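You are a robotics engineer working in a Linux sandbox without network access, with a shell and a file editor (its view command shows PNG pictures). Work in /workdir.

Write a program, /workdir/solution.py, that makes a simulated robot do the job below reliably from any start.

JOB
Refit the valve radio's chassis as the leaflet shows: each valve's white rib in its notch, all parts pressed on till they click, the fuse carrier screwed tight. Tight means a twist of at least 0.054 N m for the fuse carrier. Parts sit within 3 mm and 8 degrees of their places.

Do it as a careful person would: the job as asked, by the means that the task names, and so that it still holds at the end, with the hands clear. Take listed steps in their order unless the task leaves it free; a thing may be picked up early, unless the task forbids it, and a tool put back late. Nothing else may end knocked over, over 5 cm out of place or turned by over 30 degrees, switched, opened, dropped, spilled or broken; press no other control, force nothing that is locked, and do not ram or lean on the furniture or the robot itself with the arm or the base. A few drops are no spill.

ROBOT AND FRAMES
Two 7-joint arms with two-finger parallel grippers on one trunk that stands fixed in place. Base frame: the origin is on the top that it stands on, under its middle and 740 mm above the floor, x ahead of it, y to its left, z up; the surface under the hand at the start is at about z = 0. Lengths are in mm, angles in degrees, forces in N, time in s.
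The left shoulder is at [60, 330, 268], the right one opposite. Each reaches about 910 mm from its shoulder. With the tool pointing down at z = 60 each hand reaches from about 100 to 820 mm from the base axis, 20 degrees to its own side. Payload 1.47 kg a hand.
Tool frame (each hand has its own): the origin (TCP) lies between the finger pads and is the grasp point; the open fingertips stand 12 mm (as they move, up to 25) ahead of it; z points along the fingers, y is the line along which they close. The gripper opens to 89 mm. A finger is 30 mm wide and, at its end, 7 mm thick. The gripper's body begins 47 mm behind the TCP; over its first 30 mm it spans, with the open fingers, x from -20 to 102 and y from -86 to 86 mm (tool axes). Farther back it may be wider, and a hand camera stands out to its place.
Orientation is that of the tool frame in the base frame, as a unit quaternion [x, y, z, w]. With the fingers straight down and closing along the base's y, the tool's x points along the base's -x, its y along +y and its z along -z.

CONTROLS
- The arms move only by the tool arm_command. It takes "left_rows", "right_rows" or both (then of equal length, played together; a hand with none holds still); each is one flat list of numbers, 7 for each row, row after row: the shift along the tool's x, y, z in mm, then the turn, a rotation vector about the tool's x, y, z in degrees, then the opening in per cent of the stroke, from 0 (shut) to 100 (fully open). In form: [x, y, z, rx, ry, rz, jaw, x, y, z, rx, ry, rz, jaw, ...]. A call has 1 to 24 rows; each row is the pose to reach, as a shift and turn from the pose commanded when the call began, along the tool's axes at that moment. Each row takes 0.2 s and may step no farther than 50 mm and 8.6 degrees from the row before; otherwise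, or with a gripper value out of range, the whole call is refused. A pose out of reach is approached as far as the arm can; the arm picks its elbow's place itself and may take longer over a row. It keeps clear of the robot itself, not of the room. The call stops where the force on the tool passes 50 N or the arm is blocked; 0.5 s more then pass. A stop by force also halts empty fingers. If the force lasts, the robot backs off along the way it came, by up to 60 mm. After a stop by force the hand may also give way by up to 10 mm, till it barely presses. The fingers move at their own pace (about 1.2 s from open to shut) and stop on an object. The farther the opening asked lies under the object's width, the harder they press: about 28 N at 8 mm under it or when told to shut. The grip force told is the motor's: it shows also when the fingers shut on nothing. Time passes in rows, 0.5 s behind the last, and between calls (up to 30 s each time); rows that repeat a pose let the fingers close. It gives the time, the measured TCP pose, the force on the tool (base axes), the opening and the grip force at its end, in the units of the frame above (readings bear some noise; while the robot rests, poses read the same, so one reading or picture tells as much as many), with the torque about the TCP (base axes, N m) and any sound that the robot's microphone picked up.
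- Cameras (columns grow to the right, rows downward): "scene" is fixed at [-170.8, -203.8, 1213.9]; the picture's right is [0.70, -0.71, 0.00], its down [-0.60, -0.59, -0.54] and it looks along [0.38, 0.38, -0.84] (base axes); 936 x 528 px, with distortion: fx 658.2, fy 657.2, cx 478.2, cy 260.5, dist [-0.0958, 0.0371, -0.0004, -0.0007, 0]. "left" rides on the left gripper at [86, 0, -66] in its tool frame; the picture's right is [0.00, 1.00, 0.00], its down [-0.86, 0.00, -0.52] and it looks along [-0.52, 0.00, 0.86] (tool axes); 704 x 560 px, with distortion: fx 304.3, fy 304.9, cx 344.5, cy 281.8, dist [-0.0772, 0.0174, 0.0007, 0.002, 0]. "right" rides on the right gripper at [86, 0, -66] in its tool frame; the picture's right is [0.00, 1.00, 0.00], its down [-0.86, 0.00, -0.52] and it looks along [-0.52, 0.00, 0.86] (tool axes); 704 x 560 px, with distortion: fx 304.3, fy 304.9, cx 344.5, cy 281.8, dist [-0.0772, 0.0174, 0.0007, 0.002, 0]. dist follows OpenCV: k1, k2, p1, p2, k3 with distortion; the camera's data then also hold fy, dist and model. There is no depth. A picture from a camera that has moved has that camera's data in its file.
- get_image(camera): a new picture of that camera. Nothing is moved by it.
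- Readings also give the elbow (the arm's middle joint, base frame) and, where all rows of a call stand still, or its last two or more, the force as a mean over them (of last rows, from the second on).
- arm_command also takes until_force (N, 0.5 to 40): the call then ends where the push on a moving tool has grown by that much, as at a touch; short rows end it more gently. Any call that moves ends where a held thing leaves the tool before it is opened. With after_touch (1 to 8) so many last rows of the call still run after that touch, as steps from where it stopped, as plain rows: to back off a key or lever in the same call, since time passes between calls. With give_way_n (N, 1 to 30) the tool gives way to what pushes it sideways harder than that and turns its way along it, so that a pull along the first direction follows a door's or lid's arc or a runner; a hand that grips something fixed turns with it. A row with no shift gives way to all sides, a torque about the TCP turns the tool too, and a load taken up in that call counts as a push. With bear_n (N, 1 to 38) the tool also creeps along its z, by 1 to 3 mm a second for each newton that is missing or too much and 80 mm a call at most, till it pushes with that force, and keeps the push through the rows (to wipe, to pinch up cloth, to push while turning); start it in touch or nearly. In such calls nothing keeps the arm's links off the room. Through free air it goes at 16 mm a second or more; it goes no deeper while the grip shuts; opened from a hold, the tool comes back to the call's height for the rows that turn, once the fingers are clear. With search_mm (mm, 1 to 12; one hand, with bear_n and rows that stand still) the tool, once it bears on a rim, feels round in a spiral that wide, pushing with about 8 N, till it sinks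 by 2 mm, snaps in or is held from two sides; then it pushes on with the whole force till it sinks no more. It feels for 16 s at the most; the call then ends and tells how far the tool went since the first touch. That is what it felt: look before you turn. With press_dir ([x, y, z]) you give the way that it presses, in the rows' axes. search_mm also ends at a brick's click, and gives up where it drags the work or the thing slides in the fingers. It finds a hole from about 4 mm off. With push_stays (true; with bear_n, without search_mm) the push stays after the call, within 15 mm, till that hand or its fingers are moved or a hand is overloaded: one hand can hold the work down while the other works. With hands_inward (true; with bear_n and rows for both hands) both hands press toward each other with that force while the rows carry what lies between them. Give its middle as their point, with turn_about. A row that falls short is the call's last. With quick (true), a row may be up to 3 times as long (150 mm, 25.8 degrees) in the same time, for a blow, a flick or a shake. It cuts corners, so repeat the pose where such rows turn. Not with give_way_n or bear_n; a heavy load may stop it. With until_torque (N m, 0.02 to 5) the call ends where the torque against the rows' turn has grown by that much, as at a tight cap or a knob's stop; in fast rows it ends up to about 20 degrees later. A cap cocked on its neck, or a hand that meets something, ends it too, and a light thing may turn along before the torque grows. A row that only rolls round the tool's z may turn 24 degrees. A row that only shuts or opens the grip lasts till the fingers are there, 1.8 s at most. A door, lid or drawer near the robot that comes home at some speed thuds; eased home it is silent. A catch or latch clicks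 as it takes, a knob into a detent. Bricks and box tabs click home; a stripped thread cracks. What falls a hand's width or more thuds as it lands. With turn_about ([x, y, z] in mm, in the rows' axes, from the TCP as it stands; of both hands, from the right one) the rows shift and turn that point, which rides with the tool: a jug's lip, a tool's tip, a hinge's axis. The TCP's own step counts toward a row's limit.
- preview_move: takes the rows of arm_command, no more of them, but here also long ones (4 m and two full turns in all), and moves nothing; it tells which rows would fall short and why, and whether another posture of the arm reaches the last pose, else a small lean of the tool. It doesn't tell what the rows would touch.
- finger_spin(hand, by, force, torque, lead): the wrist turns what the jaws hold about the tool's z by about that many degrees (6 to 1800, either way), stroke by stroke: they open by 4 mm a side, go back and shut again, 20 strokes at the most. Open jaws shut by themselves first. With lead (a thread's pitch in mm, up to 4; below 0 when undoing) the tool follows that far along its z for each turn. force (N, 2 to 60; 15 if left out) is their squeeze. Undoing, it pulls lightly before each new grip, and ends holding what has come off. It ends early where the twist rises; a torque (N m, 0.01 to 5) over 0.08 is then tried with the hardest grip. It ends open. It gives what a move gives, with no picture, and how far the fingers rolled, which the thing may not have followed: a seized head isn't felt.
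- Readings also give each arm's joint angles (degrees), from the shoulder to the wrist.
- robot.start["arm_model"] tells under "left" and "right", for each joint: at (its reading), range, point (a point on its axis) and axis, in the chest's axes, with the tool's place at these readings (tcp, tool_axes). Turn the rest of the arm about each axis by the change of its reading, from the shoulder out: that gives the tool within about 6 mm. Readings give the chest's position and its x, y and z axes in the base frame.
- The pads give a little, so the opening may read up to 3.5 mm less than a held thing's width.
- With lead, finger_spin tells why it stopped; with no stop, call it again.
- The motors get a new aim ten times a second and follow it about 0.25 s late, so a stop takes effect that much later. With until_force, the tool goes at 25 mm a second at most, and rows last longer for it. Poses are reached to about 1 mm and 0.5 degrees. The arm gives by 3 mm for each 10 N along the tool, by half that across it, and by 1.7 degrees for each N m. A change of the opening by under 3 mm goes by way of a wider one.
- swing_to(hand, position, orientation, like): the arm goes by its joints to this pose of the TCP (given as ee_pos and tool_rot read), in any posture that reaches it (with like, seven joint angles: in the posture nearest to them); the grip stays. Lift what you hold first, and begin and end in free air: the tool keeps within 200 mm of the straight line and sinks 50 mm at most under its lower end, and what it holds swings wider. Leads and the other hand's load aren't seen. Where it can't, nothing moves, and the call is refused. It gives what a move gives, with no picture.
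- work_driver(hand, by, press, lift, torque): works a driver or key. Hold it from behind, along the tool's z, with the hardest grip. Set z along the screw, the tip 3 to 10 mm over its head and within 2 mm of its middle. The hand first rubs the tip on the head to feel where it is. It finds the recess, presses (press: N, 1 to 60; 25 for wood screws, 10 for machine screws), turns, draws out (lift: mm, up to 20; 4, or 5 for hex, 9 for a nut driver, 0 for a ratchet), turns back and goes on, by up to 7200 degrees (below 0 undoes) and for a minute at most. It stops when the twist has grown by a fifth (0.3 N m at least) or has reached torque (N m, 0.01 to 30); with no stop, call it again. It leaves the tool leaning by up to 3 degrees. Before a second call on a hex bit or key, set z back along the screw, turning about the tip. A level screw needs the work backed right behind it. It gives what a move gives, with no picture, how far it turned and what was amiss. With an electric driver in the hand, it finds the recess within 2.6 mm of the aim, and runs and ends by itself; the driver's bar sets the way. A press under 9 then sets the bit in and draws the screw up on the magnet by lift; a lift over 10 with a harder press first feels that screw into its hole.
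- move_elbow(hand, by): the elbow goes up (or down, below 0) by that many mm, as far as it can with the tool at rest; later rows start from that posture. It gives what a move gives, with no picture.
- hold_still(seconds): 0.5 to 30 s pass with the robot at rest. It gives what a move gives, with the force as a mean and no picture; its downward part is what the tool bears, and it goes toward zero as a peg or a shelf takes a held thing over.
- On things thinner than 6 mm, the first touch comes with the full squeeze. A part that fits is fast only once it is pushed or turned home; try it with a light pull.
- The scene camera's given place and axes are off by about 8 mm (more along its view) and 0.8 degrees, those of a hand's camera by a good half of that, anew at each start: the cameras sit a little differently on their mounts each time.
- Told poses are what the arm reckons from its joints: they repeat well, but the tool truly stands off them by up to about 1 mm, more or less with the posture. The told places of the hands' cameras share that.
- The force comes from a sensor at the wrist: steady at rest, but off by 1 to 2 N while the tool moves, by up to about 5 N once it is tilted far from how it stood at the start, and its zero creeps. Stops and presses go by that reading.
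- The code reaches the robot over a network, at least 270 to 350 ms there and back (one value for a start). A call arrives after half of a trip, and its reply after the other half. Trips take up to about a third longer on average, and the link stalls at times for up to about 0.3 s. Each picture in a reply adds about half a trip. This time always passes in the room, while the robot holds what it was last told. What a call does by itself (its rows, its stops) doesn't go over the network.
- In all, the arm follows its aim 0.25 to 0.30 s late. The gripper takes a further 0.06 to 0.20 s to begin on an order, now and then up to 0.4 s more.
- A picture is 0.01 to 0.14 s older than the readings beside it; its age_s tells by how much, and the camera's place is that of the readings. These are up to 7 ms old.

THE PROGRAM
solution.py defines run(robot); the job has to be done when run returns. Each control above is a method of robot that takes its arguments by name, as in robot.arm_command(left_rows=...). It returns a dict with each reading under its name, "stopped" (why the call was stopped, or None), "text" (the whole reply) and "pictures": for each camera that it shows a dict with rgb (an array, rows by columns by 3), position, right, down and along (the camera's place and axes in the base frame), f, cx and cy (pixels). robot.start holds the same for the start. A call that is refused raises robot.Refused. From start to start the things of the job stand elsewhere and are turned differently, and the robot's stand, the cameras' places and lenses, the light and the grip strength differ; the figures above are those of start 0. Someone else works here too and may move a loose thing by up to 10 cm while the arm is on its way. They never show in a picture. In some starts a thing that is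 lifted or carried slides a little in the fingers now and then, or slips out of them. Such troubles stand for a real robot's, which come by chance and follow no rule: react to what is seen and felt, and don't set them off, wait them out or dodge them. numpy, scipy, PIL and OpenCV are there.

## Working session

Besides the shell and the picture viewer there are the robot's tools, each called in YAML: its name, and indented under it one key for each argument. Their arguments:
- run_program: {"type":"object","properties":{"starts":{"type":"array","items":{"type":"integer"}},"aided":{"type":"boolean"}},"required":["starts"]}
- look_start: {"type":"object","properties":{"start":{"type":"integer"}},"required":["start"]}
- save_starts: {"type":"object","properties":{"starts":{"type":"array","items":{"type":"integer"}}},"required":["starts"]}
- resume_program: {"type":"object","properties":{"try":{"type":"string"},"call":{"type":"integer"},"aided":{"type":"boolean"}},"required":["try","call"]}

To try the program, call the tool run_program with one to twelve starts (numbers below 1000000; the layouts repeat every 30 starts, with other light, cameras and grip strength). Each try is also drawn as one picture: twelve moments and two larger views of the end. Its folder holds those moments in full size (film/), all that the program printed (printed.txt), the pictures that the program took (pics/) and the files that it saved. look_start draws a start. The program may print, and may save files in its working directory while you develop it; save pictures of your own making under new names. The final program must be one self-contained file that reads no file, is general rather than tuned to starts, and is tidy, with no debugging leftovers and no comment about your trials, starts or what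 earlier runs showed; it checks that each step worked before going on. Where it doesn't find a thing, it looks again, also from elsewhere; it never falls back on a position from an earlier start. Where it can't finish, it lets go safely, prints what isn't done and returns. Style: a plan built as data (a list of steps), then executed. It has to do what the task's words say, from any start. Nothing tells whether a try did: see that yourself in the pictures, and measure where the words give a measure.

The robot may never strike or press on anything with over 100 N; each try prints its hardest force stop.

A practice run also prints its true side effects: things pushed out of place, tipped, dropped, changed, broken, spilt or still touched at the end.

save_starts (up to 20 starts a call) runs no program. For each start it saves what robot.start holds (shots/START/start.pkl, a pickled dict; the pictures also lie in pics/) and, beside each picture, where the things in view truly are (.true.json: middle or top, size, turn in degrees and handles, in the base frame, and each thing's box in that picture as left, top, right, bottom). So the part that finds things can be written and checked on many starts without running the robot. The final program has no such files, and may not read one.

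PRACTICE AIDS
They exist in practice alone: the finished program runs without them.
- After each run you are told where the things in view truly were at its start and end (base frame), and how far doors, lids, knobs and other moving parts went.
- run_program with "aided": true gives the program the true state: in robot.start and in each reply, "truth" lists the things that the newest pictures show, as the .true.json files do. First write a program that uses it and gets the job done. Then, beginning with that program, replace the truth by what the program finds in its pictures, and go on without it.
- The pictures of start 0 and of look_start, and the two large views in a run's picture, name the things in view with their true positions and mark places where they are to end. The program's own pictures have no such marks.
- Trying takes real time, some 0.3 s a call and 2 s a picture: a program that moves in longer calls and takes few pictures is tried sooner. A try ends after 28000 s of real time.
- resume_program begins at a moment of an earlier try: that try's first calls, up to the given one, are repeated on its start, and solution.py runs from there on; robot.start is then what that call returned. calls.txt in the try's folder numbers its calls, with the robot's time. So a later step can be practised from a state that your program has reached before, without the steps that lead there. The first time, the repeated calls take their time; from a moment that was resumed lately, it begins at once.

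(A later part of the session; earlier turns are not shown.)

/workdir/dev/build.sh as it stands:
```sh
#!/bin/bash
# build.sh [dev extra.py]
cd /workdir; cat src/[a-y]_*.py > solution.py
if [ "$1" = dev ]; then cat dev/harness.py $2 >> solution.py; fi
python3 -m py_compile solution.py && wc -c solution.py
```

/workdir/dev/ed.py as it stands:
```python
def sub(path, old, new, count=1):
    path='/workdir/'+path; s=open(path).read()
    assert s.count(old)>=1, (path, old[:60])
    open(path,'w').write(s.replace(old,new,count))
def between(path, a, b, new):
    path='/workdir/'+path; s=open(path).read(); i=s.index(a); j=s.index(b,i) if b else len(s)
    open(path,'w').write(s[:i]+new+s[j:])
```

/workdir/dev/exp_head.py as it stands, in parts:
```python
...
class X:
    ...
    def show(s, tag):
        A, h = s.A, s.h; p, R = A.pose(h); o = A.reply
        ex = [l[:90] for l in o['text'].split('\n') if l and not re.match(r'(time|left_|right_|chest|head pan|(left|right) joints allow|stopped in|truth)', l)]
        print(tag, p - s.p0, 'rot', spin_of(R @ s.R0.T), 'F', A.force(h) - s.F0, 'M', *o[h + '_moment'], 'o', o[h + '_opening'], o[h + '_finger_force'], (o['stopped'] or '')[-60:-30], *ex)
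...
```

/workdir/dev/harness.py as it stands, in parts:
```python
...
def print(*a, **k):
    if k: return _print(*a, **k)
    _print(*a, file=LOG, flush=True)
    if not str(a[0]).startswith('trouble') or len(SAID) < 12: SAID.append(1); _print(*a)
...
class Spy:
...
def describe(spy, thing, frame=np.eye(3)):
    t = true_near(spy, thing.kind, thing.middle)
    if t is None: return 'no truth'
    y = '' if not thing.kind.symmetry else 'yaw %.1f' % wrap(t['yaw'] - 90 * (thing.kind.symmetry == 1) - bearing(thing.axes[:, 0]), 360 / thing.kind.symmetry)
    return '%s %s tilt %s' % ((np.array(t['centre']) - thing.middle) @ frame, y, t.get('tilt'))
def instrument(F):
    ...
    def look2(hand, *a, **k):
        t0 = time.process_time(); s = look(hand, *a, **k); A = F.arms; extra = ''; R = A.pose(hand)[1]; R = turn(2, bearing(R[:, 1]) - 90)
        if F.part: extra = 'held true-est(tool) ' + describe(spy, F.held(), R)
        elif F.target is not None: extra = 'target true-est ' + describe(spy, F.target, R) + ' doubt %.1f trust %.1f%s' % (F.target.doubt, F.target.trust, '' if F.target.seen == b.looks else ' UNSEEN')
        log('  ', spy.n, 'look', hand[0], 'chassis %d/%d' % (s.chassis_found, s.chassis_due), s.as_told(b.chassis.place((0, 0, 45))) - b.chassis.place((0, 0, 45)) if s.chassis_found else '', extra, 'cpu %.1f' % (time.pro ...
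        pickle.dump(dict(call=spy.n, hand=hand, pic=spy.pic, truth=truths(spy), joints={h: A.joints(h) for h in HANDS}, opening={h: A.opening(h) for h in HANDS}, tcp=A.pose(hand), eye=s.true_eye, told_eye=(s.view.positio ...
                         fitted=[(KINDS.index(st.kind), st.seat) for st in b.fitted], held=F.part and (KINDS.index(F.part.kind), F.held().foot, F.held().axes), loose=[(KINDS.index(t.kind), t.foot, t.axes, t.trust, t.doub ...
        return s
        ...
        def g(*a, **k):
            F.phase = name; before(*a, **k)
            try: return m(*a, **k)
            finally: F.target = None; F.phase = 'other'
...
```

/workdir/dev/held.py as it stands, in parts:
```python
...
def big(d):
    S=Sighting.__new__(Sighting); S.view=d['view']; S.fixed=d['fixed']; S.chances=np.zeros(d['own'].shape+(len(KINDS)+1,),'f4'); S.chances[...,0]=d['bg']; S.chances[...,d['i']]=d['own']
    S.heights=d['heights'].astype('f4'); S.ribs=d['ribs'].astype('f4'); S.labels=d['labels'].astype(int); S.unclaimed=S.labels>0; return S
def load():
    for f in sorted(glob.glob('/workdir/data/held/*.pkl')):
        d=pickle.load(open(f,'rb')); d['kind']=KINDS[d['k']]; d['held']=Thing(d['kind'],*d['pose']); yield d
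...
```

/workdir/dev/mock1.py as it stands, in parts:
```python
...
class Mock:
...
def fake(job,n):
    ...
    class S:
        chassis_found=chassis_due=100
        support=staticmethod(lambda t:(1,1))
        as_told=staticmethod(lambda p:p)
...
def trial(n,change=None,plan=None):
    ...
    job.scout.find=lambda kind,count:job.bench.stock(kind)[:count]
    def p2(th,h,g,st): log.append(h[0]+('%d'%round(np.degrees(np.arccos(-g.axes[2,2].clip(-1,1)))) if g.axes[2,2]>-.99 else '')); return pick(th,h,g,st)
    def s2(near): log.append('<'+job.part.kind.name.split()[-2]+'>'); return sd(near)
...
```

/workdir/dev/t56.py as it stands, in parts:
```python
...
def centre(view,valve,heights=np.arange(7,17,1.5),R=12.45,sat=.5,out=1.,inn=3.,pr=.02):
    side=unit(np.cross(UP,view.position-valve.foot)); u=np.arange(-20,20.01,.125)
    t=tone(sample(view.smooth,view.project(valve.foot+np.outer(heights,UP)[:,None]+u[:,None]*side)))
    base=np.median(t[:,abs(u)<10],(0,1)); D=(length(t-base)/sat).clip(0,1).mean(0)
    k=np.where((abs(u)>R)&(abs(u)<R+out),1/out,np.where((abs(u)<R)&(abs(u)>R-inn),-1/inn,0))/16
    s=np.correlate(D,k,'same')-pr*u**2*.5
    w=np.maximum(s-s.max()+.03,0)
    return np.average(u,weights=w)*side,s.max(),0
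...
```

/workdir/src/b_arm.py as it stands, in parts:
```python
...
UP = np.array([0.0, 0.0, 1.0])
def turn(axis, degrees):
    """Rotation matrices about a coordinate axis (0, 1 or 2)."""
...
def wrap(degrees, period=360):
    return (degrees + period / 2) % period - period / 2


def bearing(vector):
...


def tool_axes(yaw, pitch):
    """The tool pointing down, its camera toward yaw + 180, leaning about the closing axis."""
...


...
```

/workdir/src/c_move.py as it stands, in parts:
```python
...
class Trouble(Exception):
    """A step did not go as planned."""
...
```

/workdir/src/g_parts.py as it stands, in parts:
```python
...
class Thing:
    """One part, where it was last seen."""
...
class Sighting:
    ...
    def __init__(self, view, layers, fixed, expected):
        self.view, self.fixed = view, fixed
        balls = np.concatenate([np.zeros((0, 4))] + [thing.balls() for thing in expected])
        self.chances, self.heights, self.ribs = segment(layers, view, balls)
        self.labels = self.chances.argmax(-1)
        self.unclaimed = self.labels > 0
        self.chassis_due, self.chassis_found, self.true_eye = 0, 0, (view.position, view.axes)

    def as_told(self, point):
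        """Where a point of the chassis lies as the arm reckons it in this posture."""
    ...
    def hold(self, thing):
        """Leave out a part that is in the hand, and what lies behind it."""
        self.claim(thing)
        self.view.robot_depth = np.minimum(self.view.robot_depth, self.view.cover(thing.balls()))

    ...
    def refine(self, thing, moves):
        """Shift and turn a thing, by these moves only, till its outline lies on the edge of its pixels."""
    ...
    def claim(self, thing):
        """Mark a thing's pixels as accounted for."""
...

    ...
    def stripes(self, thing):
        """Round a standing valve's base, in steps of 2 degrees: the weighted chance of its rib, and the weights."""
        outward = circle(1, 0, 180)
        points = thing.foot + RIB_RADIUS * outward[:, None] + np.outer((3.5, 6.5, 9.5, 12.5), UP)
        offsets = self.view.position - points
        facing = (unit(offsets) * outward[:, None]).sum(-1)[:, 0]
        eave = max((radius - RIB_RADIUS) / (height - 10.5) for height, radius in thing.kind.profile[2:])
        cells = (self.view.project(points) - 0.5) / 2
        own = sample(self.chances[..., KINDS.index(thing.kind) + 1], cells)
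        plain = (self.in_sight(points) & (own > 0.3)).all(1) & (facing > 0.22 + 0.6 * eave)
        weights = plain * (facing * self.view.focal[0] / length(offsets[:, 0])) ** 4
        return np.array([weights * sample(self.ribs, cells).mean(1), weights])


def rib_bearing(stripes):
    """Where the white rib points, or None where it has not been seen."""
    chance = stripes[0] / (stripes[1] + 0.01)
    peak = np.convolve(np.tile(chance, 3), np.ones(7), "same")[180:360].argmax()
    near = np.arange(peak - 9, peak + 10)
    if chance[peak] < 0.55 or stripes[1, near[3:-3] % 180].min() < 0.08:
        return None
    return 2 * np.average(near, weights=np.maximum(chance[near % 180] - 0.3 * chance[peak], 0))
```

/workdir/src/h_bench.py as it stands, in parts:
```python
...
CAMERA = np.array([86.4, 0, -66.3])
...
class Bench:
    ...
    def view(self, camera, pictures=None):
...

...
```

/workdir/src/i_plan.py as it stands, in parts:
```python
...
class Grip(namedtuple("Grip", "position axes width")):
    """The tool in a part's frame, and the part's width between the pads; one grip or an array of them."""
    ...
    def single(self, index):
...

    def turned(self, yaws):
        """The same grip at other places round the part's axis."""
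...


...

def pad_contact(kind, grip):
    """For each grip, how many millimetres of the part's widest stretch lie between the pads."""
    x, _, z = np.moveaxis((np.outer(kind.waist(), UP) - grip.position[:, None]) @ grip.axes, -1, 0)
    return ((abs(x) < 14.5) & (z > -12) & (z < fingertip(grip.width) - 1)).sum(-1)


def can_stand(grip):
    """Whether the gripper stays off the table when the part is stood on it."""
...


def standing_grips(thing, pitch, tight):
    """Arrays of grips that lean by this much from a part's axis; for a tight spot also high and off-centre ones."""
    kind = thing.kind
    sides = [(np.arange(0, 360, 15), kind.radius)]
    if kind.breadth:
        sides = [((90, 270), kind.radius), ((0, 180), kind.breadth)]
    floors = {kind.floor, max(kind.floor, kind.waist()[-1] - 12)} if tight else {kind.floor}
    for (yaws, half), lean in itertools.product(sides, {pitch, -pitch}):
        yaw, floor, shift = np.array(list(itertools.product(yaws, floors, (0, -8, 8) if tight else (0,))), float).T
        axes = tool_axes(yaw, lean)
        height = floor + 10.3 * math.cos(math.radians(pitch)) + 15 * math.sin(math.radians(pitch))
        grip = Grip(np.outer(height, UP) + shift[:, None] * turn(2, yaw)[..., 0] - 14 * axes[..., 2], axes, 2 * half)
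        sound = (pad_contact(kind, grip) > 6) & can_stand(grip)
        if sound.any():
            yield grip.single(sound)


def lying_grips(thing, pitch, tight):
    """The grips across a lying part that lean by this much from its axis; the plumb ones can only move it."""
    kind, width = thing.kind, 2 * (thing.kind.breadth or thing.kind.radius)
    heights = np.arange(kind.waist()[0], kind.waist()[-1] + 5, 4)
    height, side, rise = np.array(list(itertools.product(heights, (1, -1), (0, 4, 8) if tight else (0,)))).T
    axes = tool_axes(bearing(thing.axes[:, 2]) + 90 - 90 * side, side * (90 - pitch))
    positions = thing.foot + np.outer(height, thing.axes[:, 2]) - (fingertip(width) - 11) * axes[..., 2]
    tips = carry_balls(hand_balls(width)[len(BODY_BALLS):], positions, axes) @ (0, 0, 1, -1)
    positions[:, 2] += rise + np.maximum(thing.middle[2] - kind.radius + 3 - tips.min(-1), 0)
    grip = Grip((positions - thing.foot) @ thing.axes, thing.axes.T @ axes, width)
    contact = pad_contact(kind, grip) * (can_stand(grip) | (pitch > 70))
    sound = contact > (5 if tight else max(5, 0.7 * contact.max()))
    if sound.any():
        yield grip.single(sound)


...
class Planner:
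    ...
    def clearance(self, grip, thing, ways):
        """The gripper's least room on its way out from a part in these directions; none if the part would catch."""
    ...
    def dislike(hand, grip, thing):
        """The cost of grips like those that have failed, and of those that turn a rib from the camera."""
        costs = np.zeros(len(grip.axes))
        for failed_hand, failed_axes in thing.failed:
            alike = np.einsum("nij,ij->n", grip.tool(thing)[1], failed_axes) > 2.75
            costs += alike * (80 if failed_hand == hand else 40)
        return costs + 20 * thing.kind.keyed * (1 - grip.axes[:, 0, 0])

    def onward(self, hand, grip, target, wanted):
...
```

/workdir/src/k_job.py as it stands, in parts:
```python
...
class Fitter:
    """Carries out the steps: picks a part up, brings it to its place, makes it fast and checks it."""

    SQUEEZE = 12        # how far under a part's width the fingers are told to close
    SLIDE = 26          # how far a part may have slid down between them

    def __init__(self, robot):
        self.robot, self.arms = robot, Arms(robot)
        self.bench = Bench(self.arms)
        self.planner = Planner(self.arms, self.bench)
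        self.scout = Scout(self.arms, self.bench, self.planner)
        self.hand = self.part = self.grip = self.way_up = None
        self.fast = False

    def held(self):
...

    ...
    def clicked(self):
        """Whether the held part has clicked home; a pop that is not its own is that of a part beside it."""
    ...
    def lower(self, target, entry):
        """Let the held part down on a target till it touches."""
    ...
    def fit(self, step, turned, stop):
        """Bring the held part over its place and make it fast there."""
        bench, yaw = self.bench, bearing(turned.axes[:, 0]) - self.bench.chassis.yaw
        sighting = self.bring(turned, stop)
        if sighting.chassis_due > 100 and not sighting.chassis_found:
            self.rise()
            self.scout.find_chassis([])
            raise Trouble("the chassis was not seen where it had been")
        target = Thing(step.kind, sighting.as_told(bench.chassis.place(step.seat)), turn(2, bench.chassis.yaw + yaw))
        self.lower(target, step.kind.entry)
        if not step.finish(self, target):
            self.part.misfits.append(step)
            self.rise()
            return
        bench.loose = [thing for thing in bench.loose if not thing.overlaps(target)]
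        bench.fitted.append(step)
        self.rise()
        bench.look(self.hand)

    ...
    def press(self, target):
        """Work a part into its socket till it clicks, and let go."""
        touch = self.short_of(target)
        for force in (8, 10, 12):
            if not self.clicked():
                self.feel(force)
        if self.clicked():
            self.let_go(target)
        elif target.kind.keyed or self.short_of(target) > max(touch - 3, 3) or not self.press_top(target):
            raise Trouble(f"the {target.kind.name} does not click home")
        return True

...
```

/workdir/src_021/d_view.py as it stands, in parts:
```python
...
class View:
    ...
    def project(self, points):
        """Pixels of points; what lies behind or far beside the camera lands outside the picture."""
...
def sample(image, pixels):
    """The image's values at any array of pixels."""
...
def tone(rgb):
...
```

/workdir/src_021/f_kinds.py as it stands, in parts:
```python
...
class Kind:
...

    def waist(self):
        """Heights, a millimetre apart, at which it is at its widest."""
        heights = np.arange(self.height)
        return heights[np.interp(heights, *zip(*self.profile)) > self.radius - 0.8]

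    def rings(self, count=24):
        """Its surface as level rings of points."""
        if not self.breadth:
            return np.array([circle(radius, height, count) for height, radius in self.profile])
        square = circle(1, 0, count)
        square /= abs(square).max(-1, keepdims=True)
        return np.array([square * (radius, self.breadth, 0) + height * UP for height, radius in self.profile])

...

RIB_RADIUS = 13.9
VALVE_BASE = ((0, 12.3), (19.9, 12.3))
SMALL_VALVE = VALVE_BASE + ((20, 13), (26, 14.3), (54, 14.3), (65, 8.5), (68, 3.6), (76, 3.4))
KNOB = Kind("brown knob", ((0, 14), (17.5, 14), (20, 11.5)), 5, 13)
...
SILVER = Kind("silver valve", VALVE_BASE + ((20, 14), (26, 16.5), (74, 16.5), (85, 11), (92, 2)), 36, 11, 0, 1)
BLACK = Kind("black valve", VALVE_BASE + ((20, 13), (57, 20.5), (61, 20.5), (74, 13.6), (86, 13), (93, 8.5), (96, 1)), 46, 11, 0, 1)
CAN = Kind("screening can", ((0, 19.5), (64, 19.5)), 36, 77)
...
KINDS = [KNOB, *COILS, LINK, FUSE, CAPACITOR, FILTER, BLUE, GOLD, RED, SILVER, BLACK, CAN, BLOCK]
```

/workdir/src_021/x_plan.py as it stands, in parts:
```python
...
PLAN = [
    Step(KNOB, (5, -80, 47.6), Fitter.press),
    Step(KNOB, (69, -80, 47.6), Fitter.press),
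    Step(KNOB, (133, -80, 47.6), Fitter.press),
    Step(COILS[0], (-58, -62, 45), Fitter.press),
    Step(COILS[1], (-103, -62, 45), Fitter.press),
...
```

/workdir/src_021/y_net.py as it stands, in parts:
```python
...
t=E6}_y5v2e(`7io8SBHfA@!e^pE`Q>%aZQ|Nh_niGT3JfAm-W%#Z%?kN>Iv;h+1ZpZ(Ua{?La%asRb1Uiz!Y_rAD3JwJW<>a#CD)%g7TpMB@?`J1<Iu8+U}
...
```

```bash
cd /workdir; cp -r src src_023; cd dev; python3 - <<'E'
from ed import *
sub('src/f_kinds.py','''    def waist(self):
        """Heights, a millimetre apart, at which it is at its widest."""
        heights = np.arange(self.height)
        return heights[np.interp(heights, *zip(*self.profile)) > self.radius - 0.8]
''','''    def girth(self, floor):
        """Its greatest radius from this height up."""
        return np.interp(np.arange(floor, self.height), *zip(*self.profile)).max()

    def waist(self, radius=None):
        """Heights, a millimetre apart, at which it has about this radius, or its greatest."""
        heights = np.arange(self.height)
        return heights[abs(np.interp(heights, *zip(*self.profile)) - (radius or self.radius)) < 0.8]
''')
sub('src/f_kinds.py','(96, 1)), 46, 11','(96, 1)), 75, 11')
sub('src/i_plan.py','''    """For each grip, how many millimetres of the part's widest stretch lie between the pads."""
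    x, _, z = np.moveaxis((np.outer(kind.waist(), UP) - grip.position[:, None]) @ grip.axes, -1, 0)
''','''    """For each grip, along how many millimetres of the part the pads bear."""
    heights = kind.waist(None if kind.breadth else grip.width / 2)
    x, _, z = np.moveaxis((np.outer(heights, UP) - grip.position[:, None]) @ grip.axes, -1, 0)
''')
between('src/i_plan.py','def standing_grips','def lying_grips','''def standing_grips(thing, pitch, tight):
    """Arrays of grips that lean by this much from a part's axis; for a tight spot also other heights, and off centre."""
    kind = thing.kind
    for floor, lean in itertools.product({kind.floor, kind.waist()[-1] - 12} if tight else {kind.floor}, {pitch, -pitch}):
        height = floor + 10.3 * math.cos(math.radians(pitch)) + 15 * math.sin(math.radians(pitch))
        sides = [(np.arange(0, 360, 15), kind.girth(floor))]
        if kind.breadth:
            sides = [((90, 270), kind.radius), ((0, 180), kind.breadth)]
        for yaws, half in sides:
            yaw, shift = np.array(list(itertools.product(yaws, (0, -8, 8) if tight else (0,))), float).T
            axes = tool_axes(yaw, lean)
            grip = Grip(height * UP + shift[:, None] * turn(2, yaw)[..., 0] - 14 * axes[..., 2], axes, 2 * half)
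            sound = (pad_contact(kind, grip) > 6) & can_stand(grip)
            if sound.any():
                yield grip.single(sound)


''')
E
cat ed.py; sed -n '/^def standing_grips/,/^def lying_grips/p' ../src/i_plan.py | tail -8; cat core.py; ls x_*.py; cat /tmp/w5.txt | tail -2
```

```text
def sub(path, old, new, count=1):
    path='/workdir/'+path; s=open(path).read()
    assert s.count(old)>=1, (path, old[:60])
    open(path,'w').write(s.replace(old,new,count))
def between(path, a, b, new):
    path='/workdir/'+path; s=open(path).read(); i=s.index(a); j=s.index(b,i) if b else len(s)
    open(path,'w').write(s[:i]+new+s[j:])
            axes = tool_axes(yaw, lean)
            grip = Grip(height * UP + shift[:, None] * turn(2, yaw)[..., 0] - 14 * axes[..., 2], axes, 2 * half)
            sound = (pad_contact(kind, grip) > 6) & can_stand(grip)
            if sound.any():
                yield grip.single(sound)


def lying_grips(thing, pitch, tight):
import sys,glob,json,time; sys.path.insert(0,'/workdir/dev')
from vw import *
for f in sorted(glob.glob('/workdir/src/[a-y]_*.py')): exec(compile(open(f).read(),f,'exec'))
np.set_printoptions(precision=2,suppress=True,linewidth=170)
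LAY={int(k):v for k,v in json.load(open('/workdir/dev/layouts.json')).items()}
def screens(p): return np.concatenate([np.r_[arm_balls(h,p['joints'][h]),carry_balls(hand_balls(p['opening'][h]),*tool_pose(h,p['joints'][h]))] for h in HANDS])
def mkview(p): return View(p['hand'],p,screens(p))
x_data.py
x_topple.py
2000 415 loss 0.3861 h 0.161 miss 0.271 fp 0.177 rib miss 0.693 fp 0.457
2250 462 loss 0.3196 h 0.158 miss 0.238 fp 0.170 rib miss 0.665 fp 0.427
```

```bash
cd /workdir/dev; python3 - <<'E'
from ed import *
sub('src/f_kinds.py','RIB_RADIUS = 13.9\n','RIB_RADIUS = 13.9\nRIB_CORNERS = np.array([(out, side, 0) for out in (12.3, 15.5) for side in (-2.1, 2.1)])\n')
sub('src/g_parts.py','''        return np.array([weights * sample(self.ribs, cells).mean(1), weights])
''','''        return np.array([weights * sample(self.ribs, cells).mean(1), weights])

    def twist(self, valve):
        """How far a held valve has turned, by the light streak of its rib on the dark base; 0 where that does not show."""
        foot = self.refine(valve, np.eye(6)[[2]]).foot
        sight = foot - self.view.position

        def across(offsets):
            return wrap(bearing(sight) - bearing(sight + offsets))

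        band = VALVE_BASE[0][1] * turn(2, bearing(-sight) + np.arange(-60, 61))[..., 0]
        pixels = self.view.project(foot + band[:, None] + np.outer((6, 8, 10), UP))
        light = tone(sample(self.view.smooth, pixels).min(-1)).mean(1)
        excess = ((light - np.percentile(light, 30)) / 0.9).clip(0, 1) - 0.5
        running, twists = np.cumsum(excess * np.gradient(across(band))), np.arange(-20, 20.1, 0.5)
        corners = across(RIB_CORNERS @ turn(2, -twists) @ valve.axes.T)
        low, high = corners.min(1), corners.max(1)
        scores = (np.interp(high, across(band), running) - np.interp(low, across(band), running)) / (high - low)
        return np.average(twists, weights=np.maximum(scores - scores.max() + 0.05, 0)) if scores.max() > 0.25 else 0.0
''')
sub('src/g_parts.py','''        """Leave out a part that is in the hand, and what lies behind it."""
        self.claim(thing)
''','''        """Note how a valve in the hand has turned; leave out the held part, and what lies behind it."""
        self.twisted = self.twist(thing) if thing.kind.keyed and thing.standing else 0.0
        self.claim(thing)
''')
sub('src/g_parts.py','''        self.chassis_due, self.chassis_found, self.true_eye = 0, 0, (view.position, view.axes)
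''','''        self.chassis_due, self.chassis_found, self.true_eye = 0, 0, (view.position, view.axes)
        self.twisted = 0.0
''')
sub('src/k_job.py','''        self.lower(target, step.kind.entry)
''','''        self.grip = self.grip.turned(-sighting.twisted)
        if sighting.twisted and self.planner.clearance(self.grip.turned([0]), target, UP[None]) < 0:
            raise Trouble(f"the {step.kind.name} has turned in the fingers")
        self.lower(target, step.kind.entry)
''')
sub('src/k_job.py','''        for force in (8, 10, 12):
            if not self.clicked():
''','''        for force in (8, 10) if target.kind.keyed else (8, 10, 12):
            if not self.clicked():
''')
sub('src/i_plan.py','''        return costs + 20 * thing.kind.keyed * (1 - grip.axes[:, 0, 0])
''','''        eyes = grip.position + grip.axes @ CAMERA
        blind = (abs(bearing(eyes)) > 35) | (eyes[:, 0] < 0.25 * eyes[:, 2])
        return costs + (thing.kind.keyed and thing.standing) * (70 * blind + 0.4 * abs(bearing(eyes)).clip(0, 50))
''')
sub('src/i_plan.py','those that turn a rib from the camera','those that hide a rib from the camera')
sub('dev/mock1.py',"        chassis_found=chassis_due=100\n","        chassis_found=chassis_due=100; twisted=0\n")
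sub('dev/mock1.py',"if g.axes[2,2]>-.99 else '')); return","if g.axes[2,2]>-.99 else '')+('[%.0f]'%bearing(g.position+g.axes@CAMERA) if th.kind.keyed else '')); return")
sub('dev/harness.py',"extra = 'held true-est(tool) ' + describe(spy, F.held(), R)","extra = 'held true-est(tool) ' + describe(spy, F.held(), R) + (' twisted %.1f' % s.twisted if s.twisted else '')")
E
export OMP_NUM_THREADS=1 OPENBLAS_NUM_THREADS=1; cat > t57.py <<'E'
from held import *
rows=[]
for f in sorted(glob.glob('/workdir/data/held/021*.pkl')):
    d=pickle.load(open(f,'rb')); k=KINDS[d['k']]
    if not k.keyed or d['phase']!='fit': continue
    h=Thing(k,*d['pose']); S=big(d); t=d['truth']
    e=wrap(t['yaw']-90-bearing(h.axes[:,0])); w=S.twist(h); rows.append('%s %.0f:%.0f>%s'%(k.name[:3],wrap(bearing(h.axes[:,0])-bearing(S.view.position-h.foot)),e,'%.0f'%(e-w) if w else '-'))
print(' | '.join(rows))
E
python3 t57.py; python3 mock1.py 0 1 2 3 4 5 6 7 8 9 10 11 12 13 14 | cut -c1-200
```

```text
blu -29:3>1 | gol 1:7>0 | red 75:1>- | sil 16:-1>0 | bla 31:0>2 | blu 15:0>-0 | gol 1:7>0 | sil 0:-9>-1 | sil 1:6>2 | bla 47:1>- | gol 1:-1>1 | blu -1:0>1 | gol -1:0>1 | red -17:-2>0 | sil -2:-1>-4 | bla 44:0>- | blu 1:0>0 | gol 2:2>4 | red 17:-0>2 | sil 1:-2>2 | bla 31:1>-1 | blu -0:-0>0 | gol 30:1>-2 | red 15:0>-0 | sil 30:-3>-2 | bla 15:-1>-2 | blu -1:1>1 | gol -16:-3>1 | red -46:-0>- | sil -1:-1>2 | bla 33:1>-4 | blu 2:-0>0 | gol 47:-4>- | red -29:-1>1 | sil -13:-1>3 | bla 47:-3>- | red -14:-1>-2 | blu 75:2>- | gol 60:-0>- | red 45:-0>- | sil 0:2>2 | bla -45:1>- | blu -13:-3>0 | gol -28:1>0 | red 17:-0>-1 | sil 17:-0>-1 | bla 32:-2>-8 | blu -15:3>-2 | gol -29:2>-0 | blu 1:3>1 | gol 0:-0>-0 | red 120:-2>- | sil -12:-1>-0 | bla -29:-2>1 | blu 29:-3>-0 | gol -0:1>0 | red -1:2>-1 | sil -1:-8>-2 | bla -32:-0>2
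0 20 cpu 11 sim 633 swings 60 l15 l30 l l45 l l l l l l l l l[-0] l[30] l[-0] l[-0] l[-15] l l l
1 20 cpu 12 sim 669 swings 61 l l l l l30 l l l15 l l l l l30[180] l[-0] l53[-180] <red> l[-0] l15[-0] l[15] l r30 r
2 20 cpu 11 sim 660 swings 60 r15 r r l15 l l15 l30 <fuse> l l15 l l l l l[-0] l15[-0] l[15] l[15] l15[-30] l l15 l
3 20 cpu 13 sim 685 swings 69 r l15 r l15 l l15 l30 <fuse> l l l l l l l15[-0] l30[-30] l[-0] l[-0] l[-0] l l15 r
4 20 cpu 8 sim 632 swings 57 l l l l l15 l15 l l l l l15 l15 l30[45] l30[15] l[15] l15[-0] l[15] l l l
5 20 cpu 10 sim 672 swings 61 l r15 l15 l15 l15 l15 l15 <fuse> l l l l l l l[-0] l[-0] l30[-120] l15[-0] l[30] l15 l l
6 20 cpu 9 sim 649 swings 63 r r r15 l15 l15 l l l15 l l r30 r15 r[-0] r[-0] l[-0] l[-0] l15[-165] l l l
7 20 cpu 10 sim 696 swings 68 r15 r15 r l l l15 l30 <fuse> r r r r r l l30[-0] l[-0] l[-0] l[-0] l15[15] l15 l l15
8 20 cpu 8 sim 642 swings 59 l l l15 l30 l l l l l r r r r[-0] l[-0] l[-0] l[-0] l[-0] l l15 l
9 20 cpu 8 sim 639 swings 63 l l l l l l l l l15 r r r l[-0] l[-0] l[-0] l15[-0] l[-0] r15 r15 r
10 20 cpu 16 sim 733 swings 66 l15 l15 l15 <brown> l l15[-0] <black> l30 l l15 l15 <fuse> l l l15 l15 l l l[-0] l[-0] l15[-0] l[-0] l[-0] l l l
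11 20 cpu 10 sim 629 swings 58 r r r15 l l l15 l l l l15 l r l[-30] l[-0] l15[-0] l[-0] l[-0] r r r
12 20 cpu 10 sim 669 swings 62 l15 l15 l l30 l l l l l l l l l[-0] l15[30] l[-0] l[-30] l15[-0] l l l <screening> l
13 20 cpu 12 sim 674 swings 65 l l30 l l15 l15 l15 l15 <fuse> l l15 l r15 l15 r30 l[-0] l[-0] l[-0] l[-0] l[-0] l r15 r
14 20 cpu 8 sim 628 swings 58 l15 l l30 l l l l l l l15 l15 l l[-0] l[-0] l[-0] l[30] l[-0] l l15 l
```

```bash
cd /workdir; cat > dev/x_black.py <<'E'

PLAN[:] = [s for s in PLAN if s.kind in (SILVER, BLACK)]
E
dev/build.sh dev dev/x_black.py
```

```text
170467 solution.py
```

run_program:
  starts: [130,92,99]
  aided: true

```text
start 130: the program ran to its end; ended at 1141 s after 614 calls; force stops 0; side effects: none; picture: runs/024_start130/film.png
truly, at the start (base frame, mm): radio chassis middle [301.0, 253.0, 48.0], turned 81.0 degrees; red valve middle [135.0, 487.0, 38.0], turned -175.0 degrees; screening can middle [466.0, -189.0, 32.0], turned -35.0 degrees; gold valve middle [194.0, 538.0, 38.0], turned 10.0 degrees; screening can middle [388.0, -33.0, 32.0], turned -107.0 degrees; blue valve middle [362.0, 519.0, 38.0], turned -10.0 degrees; screening can middle [254.0, -91.0, 32.0], turned 141.0 degrees; square filter can middle [146.0, 30.0, 26.0], turned -3.0 degrees; square filter can middle [387.0, -153.0, 26.0], turned -176.0 degrees; black valve middle [42.0, 503.0, 48.0], turned -26.0 degrees; silver valve middle [269.0, 593.0, 46.0], turned 62.0 degrees; orange capacitor middle [326.0, -7.0, 29.0], turned -51.0 degrees; orange capacitor middle [207.0, 14.0, 29.0], turned -50.0 degrees; fuse carrier middle [513.0, 459.0, 14.0], turned -34.0 degrees; white voltage link middle [430.0, 20.0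, 12.0], turned -68.0 degrees; yellow wave coil middle [82.0, 618.0, 18.0], turned 79.0 degrees
truly, at the end (base frame, mm): radio chassis middle [301.0, 253.0, 48.0], turned 81.0 degrees; red valve middle [135.0, 487.0, 38.0], turned -175.0 degrees; screening can middle [466.0, -189.0, 32.0], turned -35.0 degrees; gold valve middle [194.0, 538.0, 38.0], turned 10.0 degrees; screening can middle [388.0, -33.0, 32.0], turned -107.0 degrees; blue valve middle [362.0, 519.0, 38.0], turned -10.0 degrees; screening can middle [254.0, -91.0, 32.0], turned 141.0 degrees; square filter can middle [146.0, 30.0, 26.0], turned -3.0 degrees; square filter can middle [387.0, -153.0, 26.0], turned -176.0 degrees; black valve middle [42.0, 502.0, 48.0], turned -26.0 degrees; silver valve middle [216.0, 194.0, 91.0], turned 84.0 degrees; orange capacitor middle [326.0, -7.0, 29.0], turned -51.0 degrees; orange capacitor middle [207.0, 14.0, 29.0], turned -50.0 degrees; fuse carrier middle [513.0, 459.0, 14.0], turned -34.0 degrees; white voltage link middle [430.0, 20.0, 12.0], turned -68.0 degrees; green wave coil middle [69.0, 173.0, 18.0], turned -57.0 degrees
trouble: the fingers closed to 31.7 mm, not on the black valve
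trouble: the fingers closed to 31.2 mm, not on the black valve
trouble: the fingers closed to 32.0 mm, not on the black valve
trouble: the fingers closed to 32.8 mm, not on the black valve
trouble: the fingers closed to 31.2 mm, not on the black valve
trouble: the fingers closed to 30.7 mm, not on the black valve
trouble: the fingers closed to 31.2 mm, not on the black valve
trouble: the fingers closed to 31.2 mm, not on the black valve
trouble: the fingers closed to 30.7 mm, not on the black valve
trouble: the fingers closed to 31.2 mm, not on the black valve
trouble: the fingers closed to 31.2 mm, not on the black valve
trouble: the fingers closed to 31.2 mm, not on the black valve
GIVEN UP black valve (-135, 75, 45)
1 of 1 parts are fitted
time 1140.3 cpu 148

start 92: the program ran to its end; ended at 1075 s after 535 calls; force stops 0; side effects: none; picture: runs/024_start92/film.png
truly, at the start (base frame, mm): radio chassis middle [340.0, 150.0, 48.0], turned -90.0 degrees; red valve middle [454.0, 438.0, 38.0], turned 111.0 degrees; screening can middle [421.0, -182.0, 32.0], turned 22.0 degrees; gold valve middle [475.0, 173.0, 38.0], turned 91.0 degrees; screening can middle [136.0, -137.0, 32.0], turned 38.0 degrees; blue valve middle [331.0, 457.0, 38.0], turned 81.0 degrees; screening can middle [410.0, -72.0, 32.0], turned -6.0 degrees; square filter can middle [354.0, -208.0, 26.0], turned -51.0 degrees; square filter can middle [255.0, -71.0, 26.0], turned -136.0 degrees; black valve middle [237.0, 650.0, 48.0], turned 169.0 degrees; silver valve middle [554.0, 577.0, 46.0], turned 36.0 degrees; orange capacitor middle [426.0, -270.0, 29.0], turned -7.0 degrees; orange capacitor middle [358.0, -143.0, 29.0], turned 175.0 degrees; fuse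 carrier middle [178.0, 345.0, 14.0], turned 76.0 degrees; white voltage link middle [578.0, -14.0, 12.0], turned -165.0 degrees; green wave coil middle [225.0, 365.0, 18.0], turned 51.0 degrees
truly, at the end (base frame, mm): radio chassis middle [340.0, 150.0, 48.0], turned -90.0 degrees; red valve middle [454.0, 438.0, 38.0], turned 111.0 degrees; screening can middle [421.0, -182.0, 32.0], turned 22.0 degrees; gold valve middle [475.0, 173.0, 38.0], turned 91.0 degrees; screening can middle [136.0, -137.0, 32.0], turned 38.0 degrees; blue valve middle [331.0, 457.0, 38.0], turned 81.0 degrees; screening can middle [410.0, -72.0, 32.0], turned -6.0 degrees; square filter can middle [354.0, -208.0, 26.0], turned -51.0 degrees; square filter can middle [255.0, -71.0, 26.0], turned -136.0 degrees; black valve middle [237.0, 650.0, 48.0], turned 169.0 degrees; silver valve middle [415.0, 222.0, 91.0], turned -91.0 degrees; orange capacitor middle [426.0, -270.0, 29.0], turned -7.0 degrees; orange capacitor middle [358.0, -143.0, 29.0], turned 175.0 degrees; white voltage link middle [578.0, -14.0, 12.0], turned -165.0 degrees; green wave coil middle [225.0, 365.0, 18.0], turned 51.0 degrees; yellow wave coil middle [245.0, 531.0, 18.0], turned 145.0 degrees
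trouble: the fingers closed to 32.7 mm, not on the black valve
trouble: the fingers closed to 32.7 mm, not on the black valve
trouble: the fingers closed to 32.7 mm, not on the black valve
trouble: the fingers closed to 32.3 mm, not on the black valve
trouble: the fingers closed to 32.7 mm, not on the black valve
trouble: the fingers closed to 31.9 mm, not on the black valve
trouble: the fingers closed to 32.3 mm, not on the black valve
trouble: the fingers closed to 32.7 mm, not on the black valve
trouble: the fingers closed to 32.7 mm, not on the black valve
trouble: the fingers closed to 32.7 mm, not on the black valve
trouble: the fingers closed to 32.7 mm, not on the black valve
trouble: the fingers closed to 32.7 mm, not on the black valve
GIVEN UP black valve (-135, 75, 45)
1 of 1 parts are fitted
time 1074.4 cpu 113

start 99: the program ran to its end; ended at 1097 s after 526 calls; force stops 0; side effects: none; picture: runs/024_start99/film.png
truly, at the start (base frame, mm): radio chassis middle [266.0, 69.0, 48.0], turned 6.0 degrees; red valve middle [384.0, 263.0, 38.0], turned 110.0 degrees; screening can middle [570.0, -196.0, 32.0], turned 115.0 degrees; gold valve middle [271.0, 250.0, 38.0], turned -64.0 degrees; screening can middle [178.0, -156.0, 32.0], turned -11.0 degrees; blue valve middle [340.0, 514.0, 38.0], turned 5.0 degrees; screening can middle [367.0, -314.0, 32.0], turned -163.0 degrees; square filter can middle [348.0, -102.0, 26.0], turned -169.0 degrees; square filter can middle [388.0, -240.0, 26.0], turned -102.0 degrees; black valve middle [331.0, 432.0, 48.0], turned -92.0 degrees; silver valve middle [249.0, 394.0, 46.0], turned 85.0 degrees; orange capacitor middle [519.0, -260.0, 29.0], turned 48.0 degrees; fuse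 carrier middle [363.0, 380.0, 14.0], turned 126.0 degrees; white voltage link middle [299.0, -88.0, 12.0], turned -101.0 degrees; green wave coil middle [237.0, 462.0, 18.0], turned 180.0 degrees; yellow wave coil middle [281.0, 303.0, 18.0], turned -35.0 degrees
truly, at the end (base frame, mm): radio chassis middle [266.0, 69.0, 48.0], turned 6.0 degrees; red valve middle [384.0, 263.0, 38.0], turned 110.0 degrees; screening can middle [570.0, -196.0, 32.0], turned 115.0 degrees; gold valve middle [271.0, 250.0, 38.0], turned -64.0 degrees; screening can middle [178.0, -156.0, 32.0], turned -11.0 degrees; blue valve middle [340.0, 514.0, 38.0], turned 5.0 degrees; screening can middle [367.0, -314.0, 32.0], turned -163.0 degrees; square filter can middle [348.0, -102.0, 26.0], turned -169.0 degrees; square filter can middle [388.0, -240.0, 26.0], turned -102.0 degrees; black valve middle [331.0, 432.0, 48.0], turned -93.0 degrees; silver valve middle [186.0, 136.0, 91.0], turned 7.0 degrees; orange capacitor middle [519.0, -260.0, 29.0], turned 48.0 degrees; orange capacitor middle [246.0, -209.0, 29.0], turned -22.0 degrees; fuse carrier middle [363.0, 380.0, 14.0], turned 126.0 degrees; white voltage link middle [299.0, -88.0, 12.0], turned -101.0 degrees; green wave coil middle [237.0, 462.0, 18.0], turned 180.0 degrees
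trouble: the fingers closed to 32.8 mm, not on the black valve
trouble: the fingers closed to 32.5 mm, not on the black valve
trouble: the fingers closed to 33.2 mm, not on the black valve
trouble: the fingers closed to 32.8 mm, not on the black valve
trouble: the fingers closed to 32.8 mm, not on the black valve
trouble: the fingers closed to 32.8 mm, not on the black valve
trouble: the fingers closed to 32.8 mm, not on the black valve
trouble: the fingers closed to 32.5 mm, not on the black valve
trouble: the fingers closed to 32.8 mm, not on the black valve
trouble: the fingers closed to 32.5 mm, not on the black valve
trouble: the fingers closed to 32.8 mm, not on the black valve
trouble: the fingers closed to 32.8 mm, not on the black valve
GIVEN UP black valve (-135, 75, 45)
1 of 1 parts are fitted
time 1096.9 cpu 110
```

```bash
cd /workdir/dev; python3 - <<'E'
from ed import *
old=open('/workdir/src_023/i_plan.py').read(); 
between('src/i_plan.py','def pad_contact','def lying_grips',old[old.index('def pad_contact'):old.index('def lying_grips')])
old=open('/workdir/src_023/f_kinds.py').read()
between('src/f_kinds.py','    def girth','    def rings',old[old.index('    def waist'):old.index('    def rings')])
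sub('src/f_kinds.py','(96, 1)), 75, 11','(96, 1)), 46, 11')
sub('src/k_job.py','self.grip.turned(-sighting.twisted)','self.grip.turned(-self.CREDIT * sighting.twisted)')
sub('src/k_job.py','''    SLIDE = 26          # how far a part may have slid down between them
''','''    SLIDE = 26          # how far a part may have slid down between them
    CREDIT = 0.6        # the weight of a valve's turn as seen in the hand, against that seen on the table
''')
E
diff ../src_023/f_kinds.py ../src/f_kinds.py; diff ../src_023/i_plan.py ../src/i_plan.py; tail -2 /tmp/w5.txt; export OMP_NUM_THREADS=1 OPENBLAS_NUM_THREADS=1; python3 mock1.py 28; grep -h "twisted" ../runs/024*/log.txt
```

```text
45a46
> RIB_CORNERS = np.array([(out, side, 0) for out in (12.3, 15.5) for side in (-2.1, 2.1)])
177c177
<         """The cost of grips like those that have failed, and of those that turn a rib from the camera."""
---
>         """The cost of grips like those that have failed, and of those that hide a rib from the camera."""
182c182,184
<         return costs + 20 * thing.kind.keyed * (1 - grip.axes[:, 0, 0])
---
>         eyes = grip.position + grip.axes @ CAMERA
>         blind = (abs(bearing(eyes)) > 35) | (eyes[:, 0] < 0.25 * eyes[:, 2])
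>         return costs + (thing.kind.keyed and thing.standing) * (70 * blind + 0.4 * abs(bearing(eyes)).clip(0, 50))
14000 2656 loss 0.3133 h 0.158 miss 0.229 fp 0.174 rib miss 0.653 fp 0.429
14250 2747 loss 0.3208 h 0.159 miss 0.236 fp 0.159 rib miss 0.729 fp 0.388
trouble: the left arm finds no clear way
trouble: the left arm finds no clear way
trouble: the left arm finds no clear way
28 20 cpu 95 sim 691 swings 73 r r r30 l30 l30 l45 l30 l l l15 <fuse> l l15 r30 r30 r15 r r30[-15] r15[30] r[-0] l[-0] l30[-0] r r30 r
   120 look l chassis 176/198 [-0.4 -0.3  1.1] held true-est(tool) [ 0.2  0.6 -1.0] yaw -12.9 tilt 0 twisted -12.9 cpu 0.3
   155 look l chassis 135/161 [ 0.1 -0.2  0.4] held true-est(tool) [-1.9  0.3 -0.3] yaw -11.1 tilt 0 twisted -10.6 cpu 0.3
   189 look l chassis 108/118 [ 0.0 -0.2  0.4] held true-est(tool) [-0.3 -0.2 -0.1] yaw -10.3 tilt 0 twisted -12.0 cpu 0.3
   284 look l chassis 220/252 [ 0.0 -0.2  0.7] held true-est(tool) [ 0.1 -0.0 -0.5] yaw -1.6 tilt 0 twisted -4.7 cpu 0.7
   175 look l chassis 214/243 [-0.1 -0.1  0.2] held true-est(tool) [0.2 0.6 0.1] yaw 2.0 tilt 1 twisted 2.4 cpu 0.6
   77 look l chassis 0/1  held true-est(tool) [-0.8  0.6  0.8] yaw -4.9 tilt 0 twisted -5.1 cpu 0.4
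   393 look l chassis 235/254 [0.3 0.3 1.2] held true-est(tool) [ 0.8  0.2 -1.3] yaw 0.5 tilt 0 twisted -0.4 cpu 0.5
```

```bash
cd /workdir; tail -3 /tmp/w5.txt; ps aux | grep net.py | head -3; wc -l src/*.py; cat dev/build.sh; ls runs | tail -20
```

```text
14000 2656 loss 0.3133 h 0.158 miss 0.229 fp 0.174 rib miss 0.653 fp 0.429
14250 2747 loss 0.3208 h 0.159 miss 0.236 fp 0.159 rib miss 0.729 fp 0.388
14500 2834 loss 0.3130 h 0.155 miss 0.231 fp 0.168 rib miss 0.708 fp 0.430
agent    10927  0.0  0.0   4320  2668 ?        S    20:33   0:00 grep net.py
    19 src/a_head.py
   197 src/b_arm.py
   219 src/c_move.py
   272 src/d_view.py
    45 src/e_room.py
    60 src/f_kinds.py
   343 src/g_parts.py
   188 src/h_bench.py
   227 src/i_plan.py
   135 src/j_scout.py
   284 src/k_job.py
    63 src/x_plan.py
   482 src/y_net.py
  2534 total
#!/bin/bash
# build.sh [dev extra.py]
cd /workdir; cat src/[a-y]_*.py > solution.py
if [ "$1" = dev ]; then cat dev/harness.py $2 >> solution.py; fi
python3 -m py_compile solution.py && wc -c solution.py
021_start144
021_start90
021_start94
021_start95
021_start97
022_start183
022_start195
023_start181
023_start185
023_start187
023_start189
023_start193
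023_start197
023_start199
023_start203
023_start206
023_start209
024_start130
024_start92
024_start99
```

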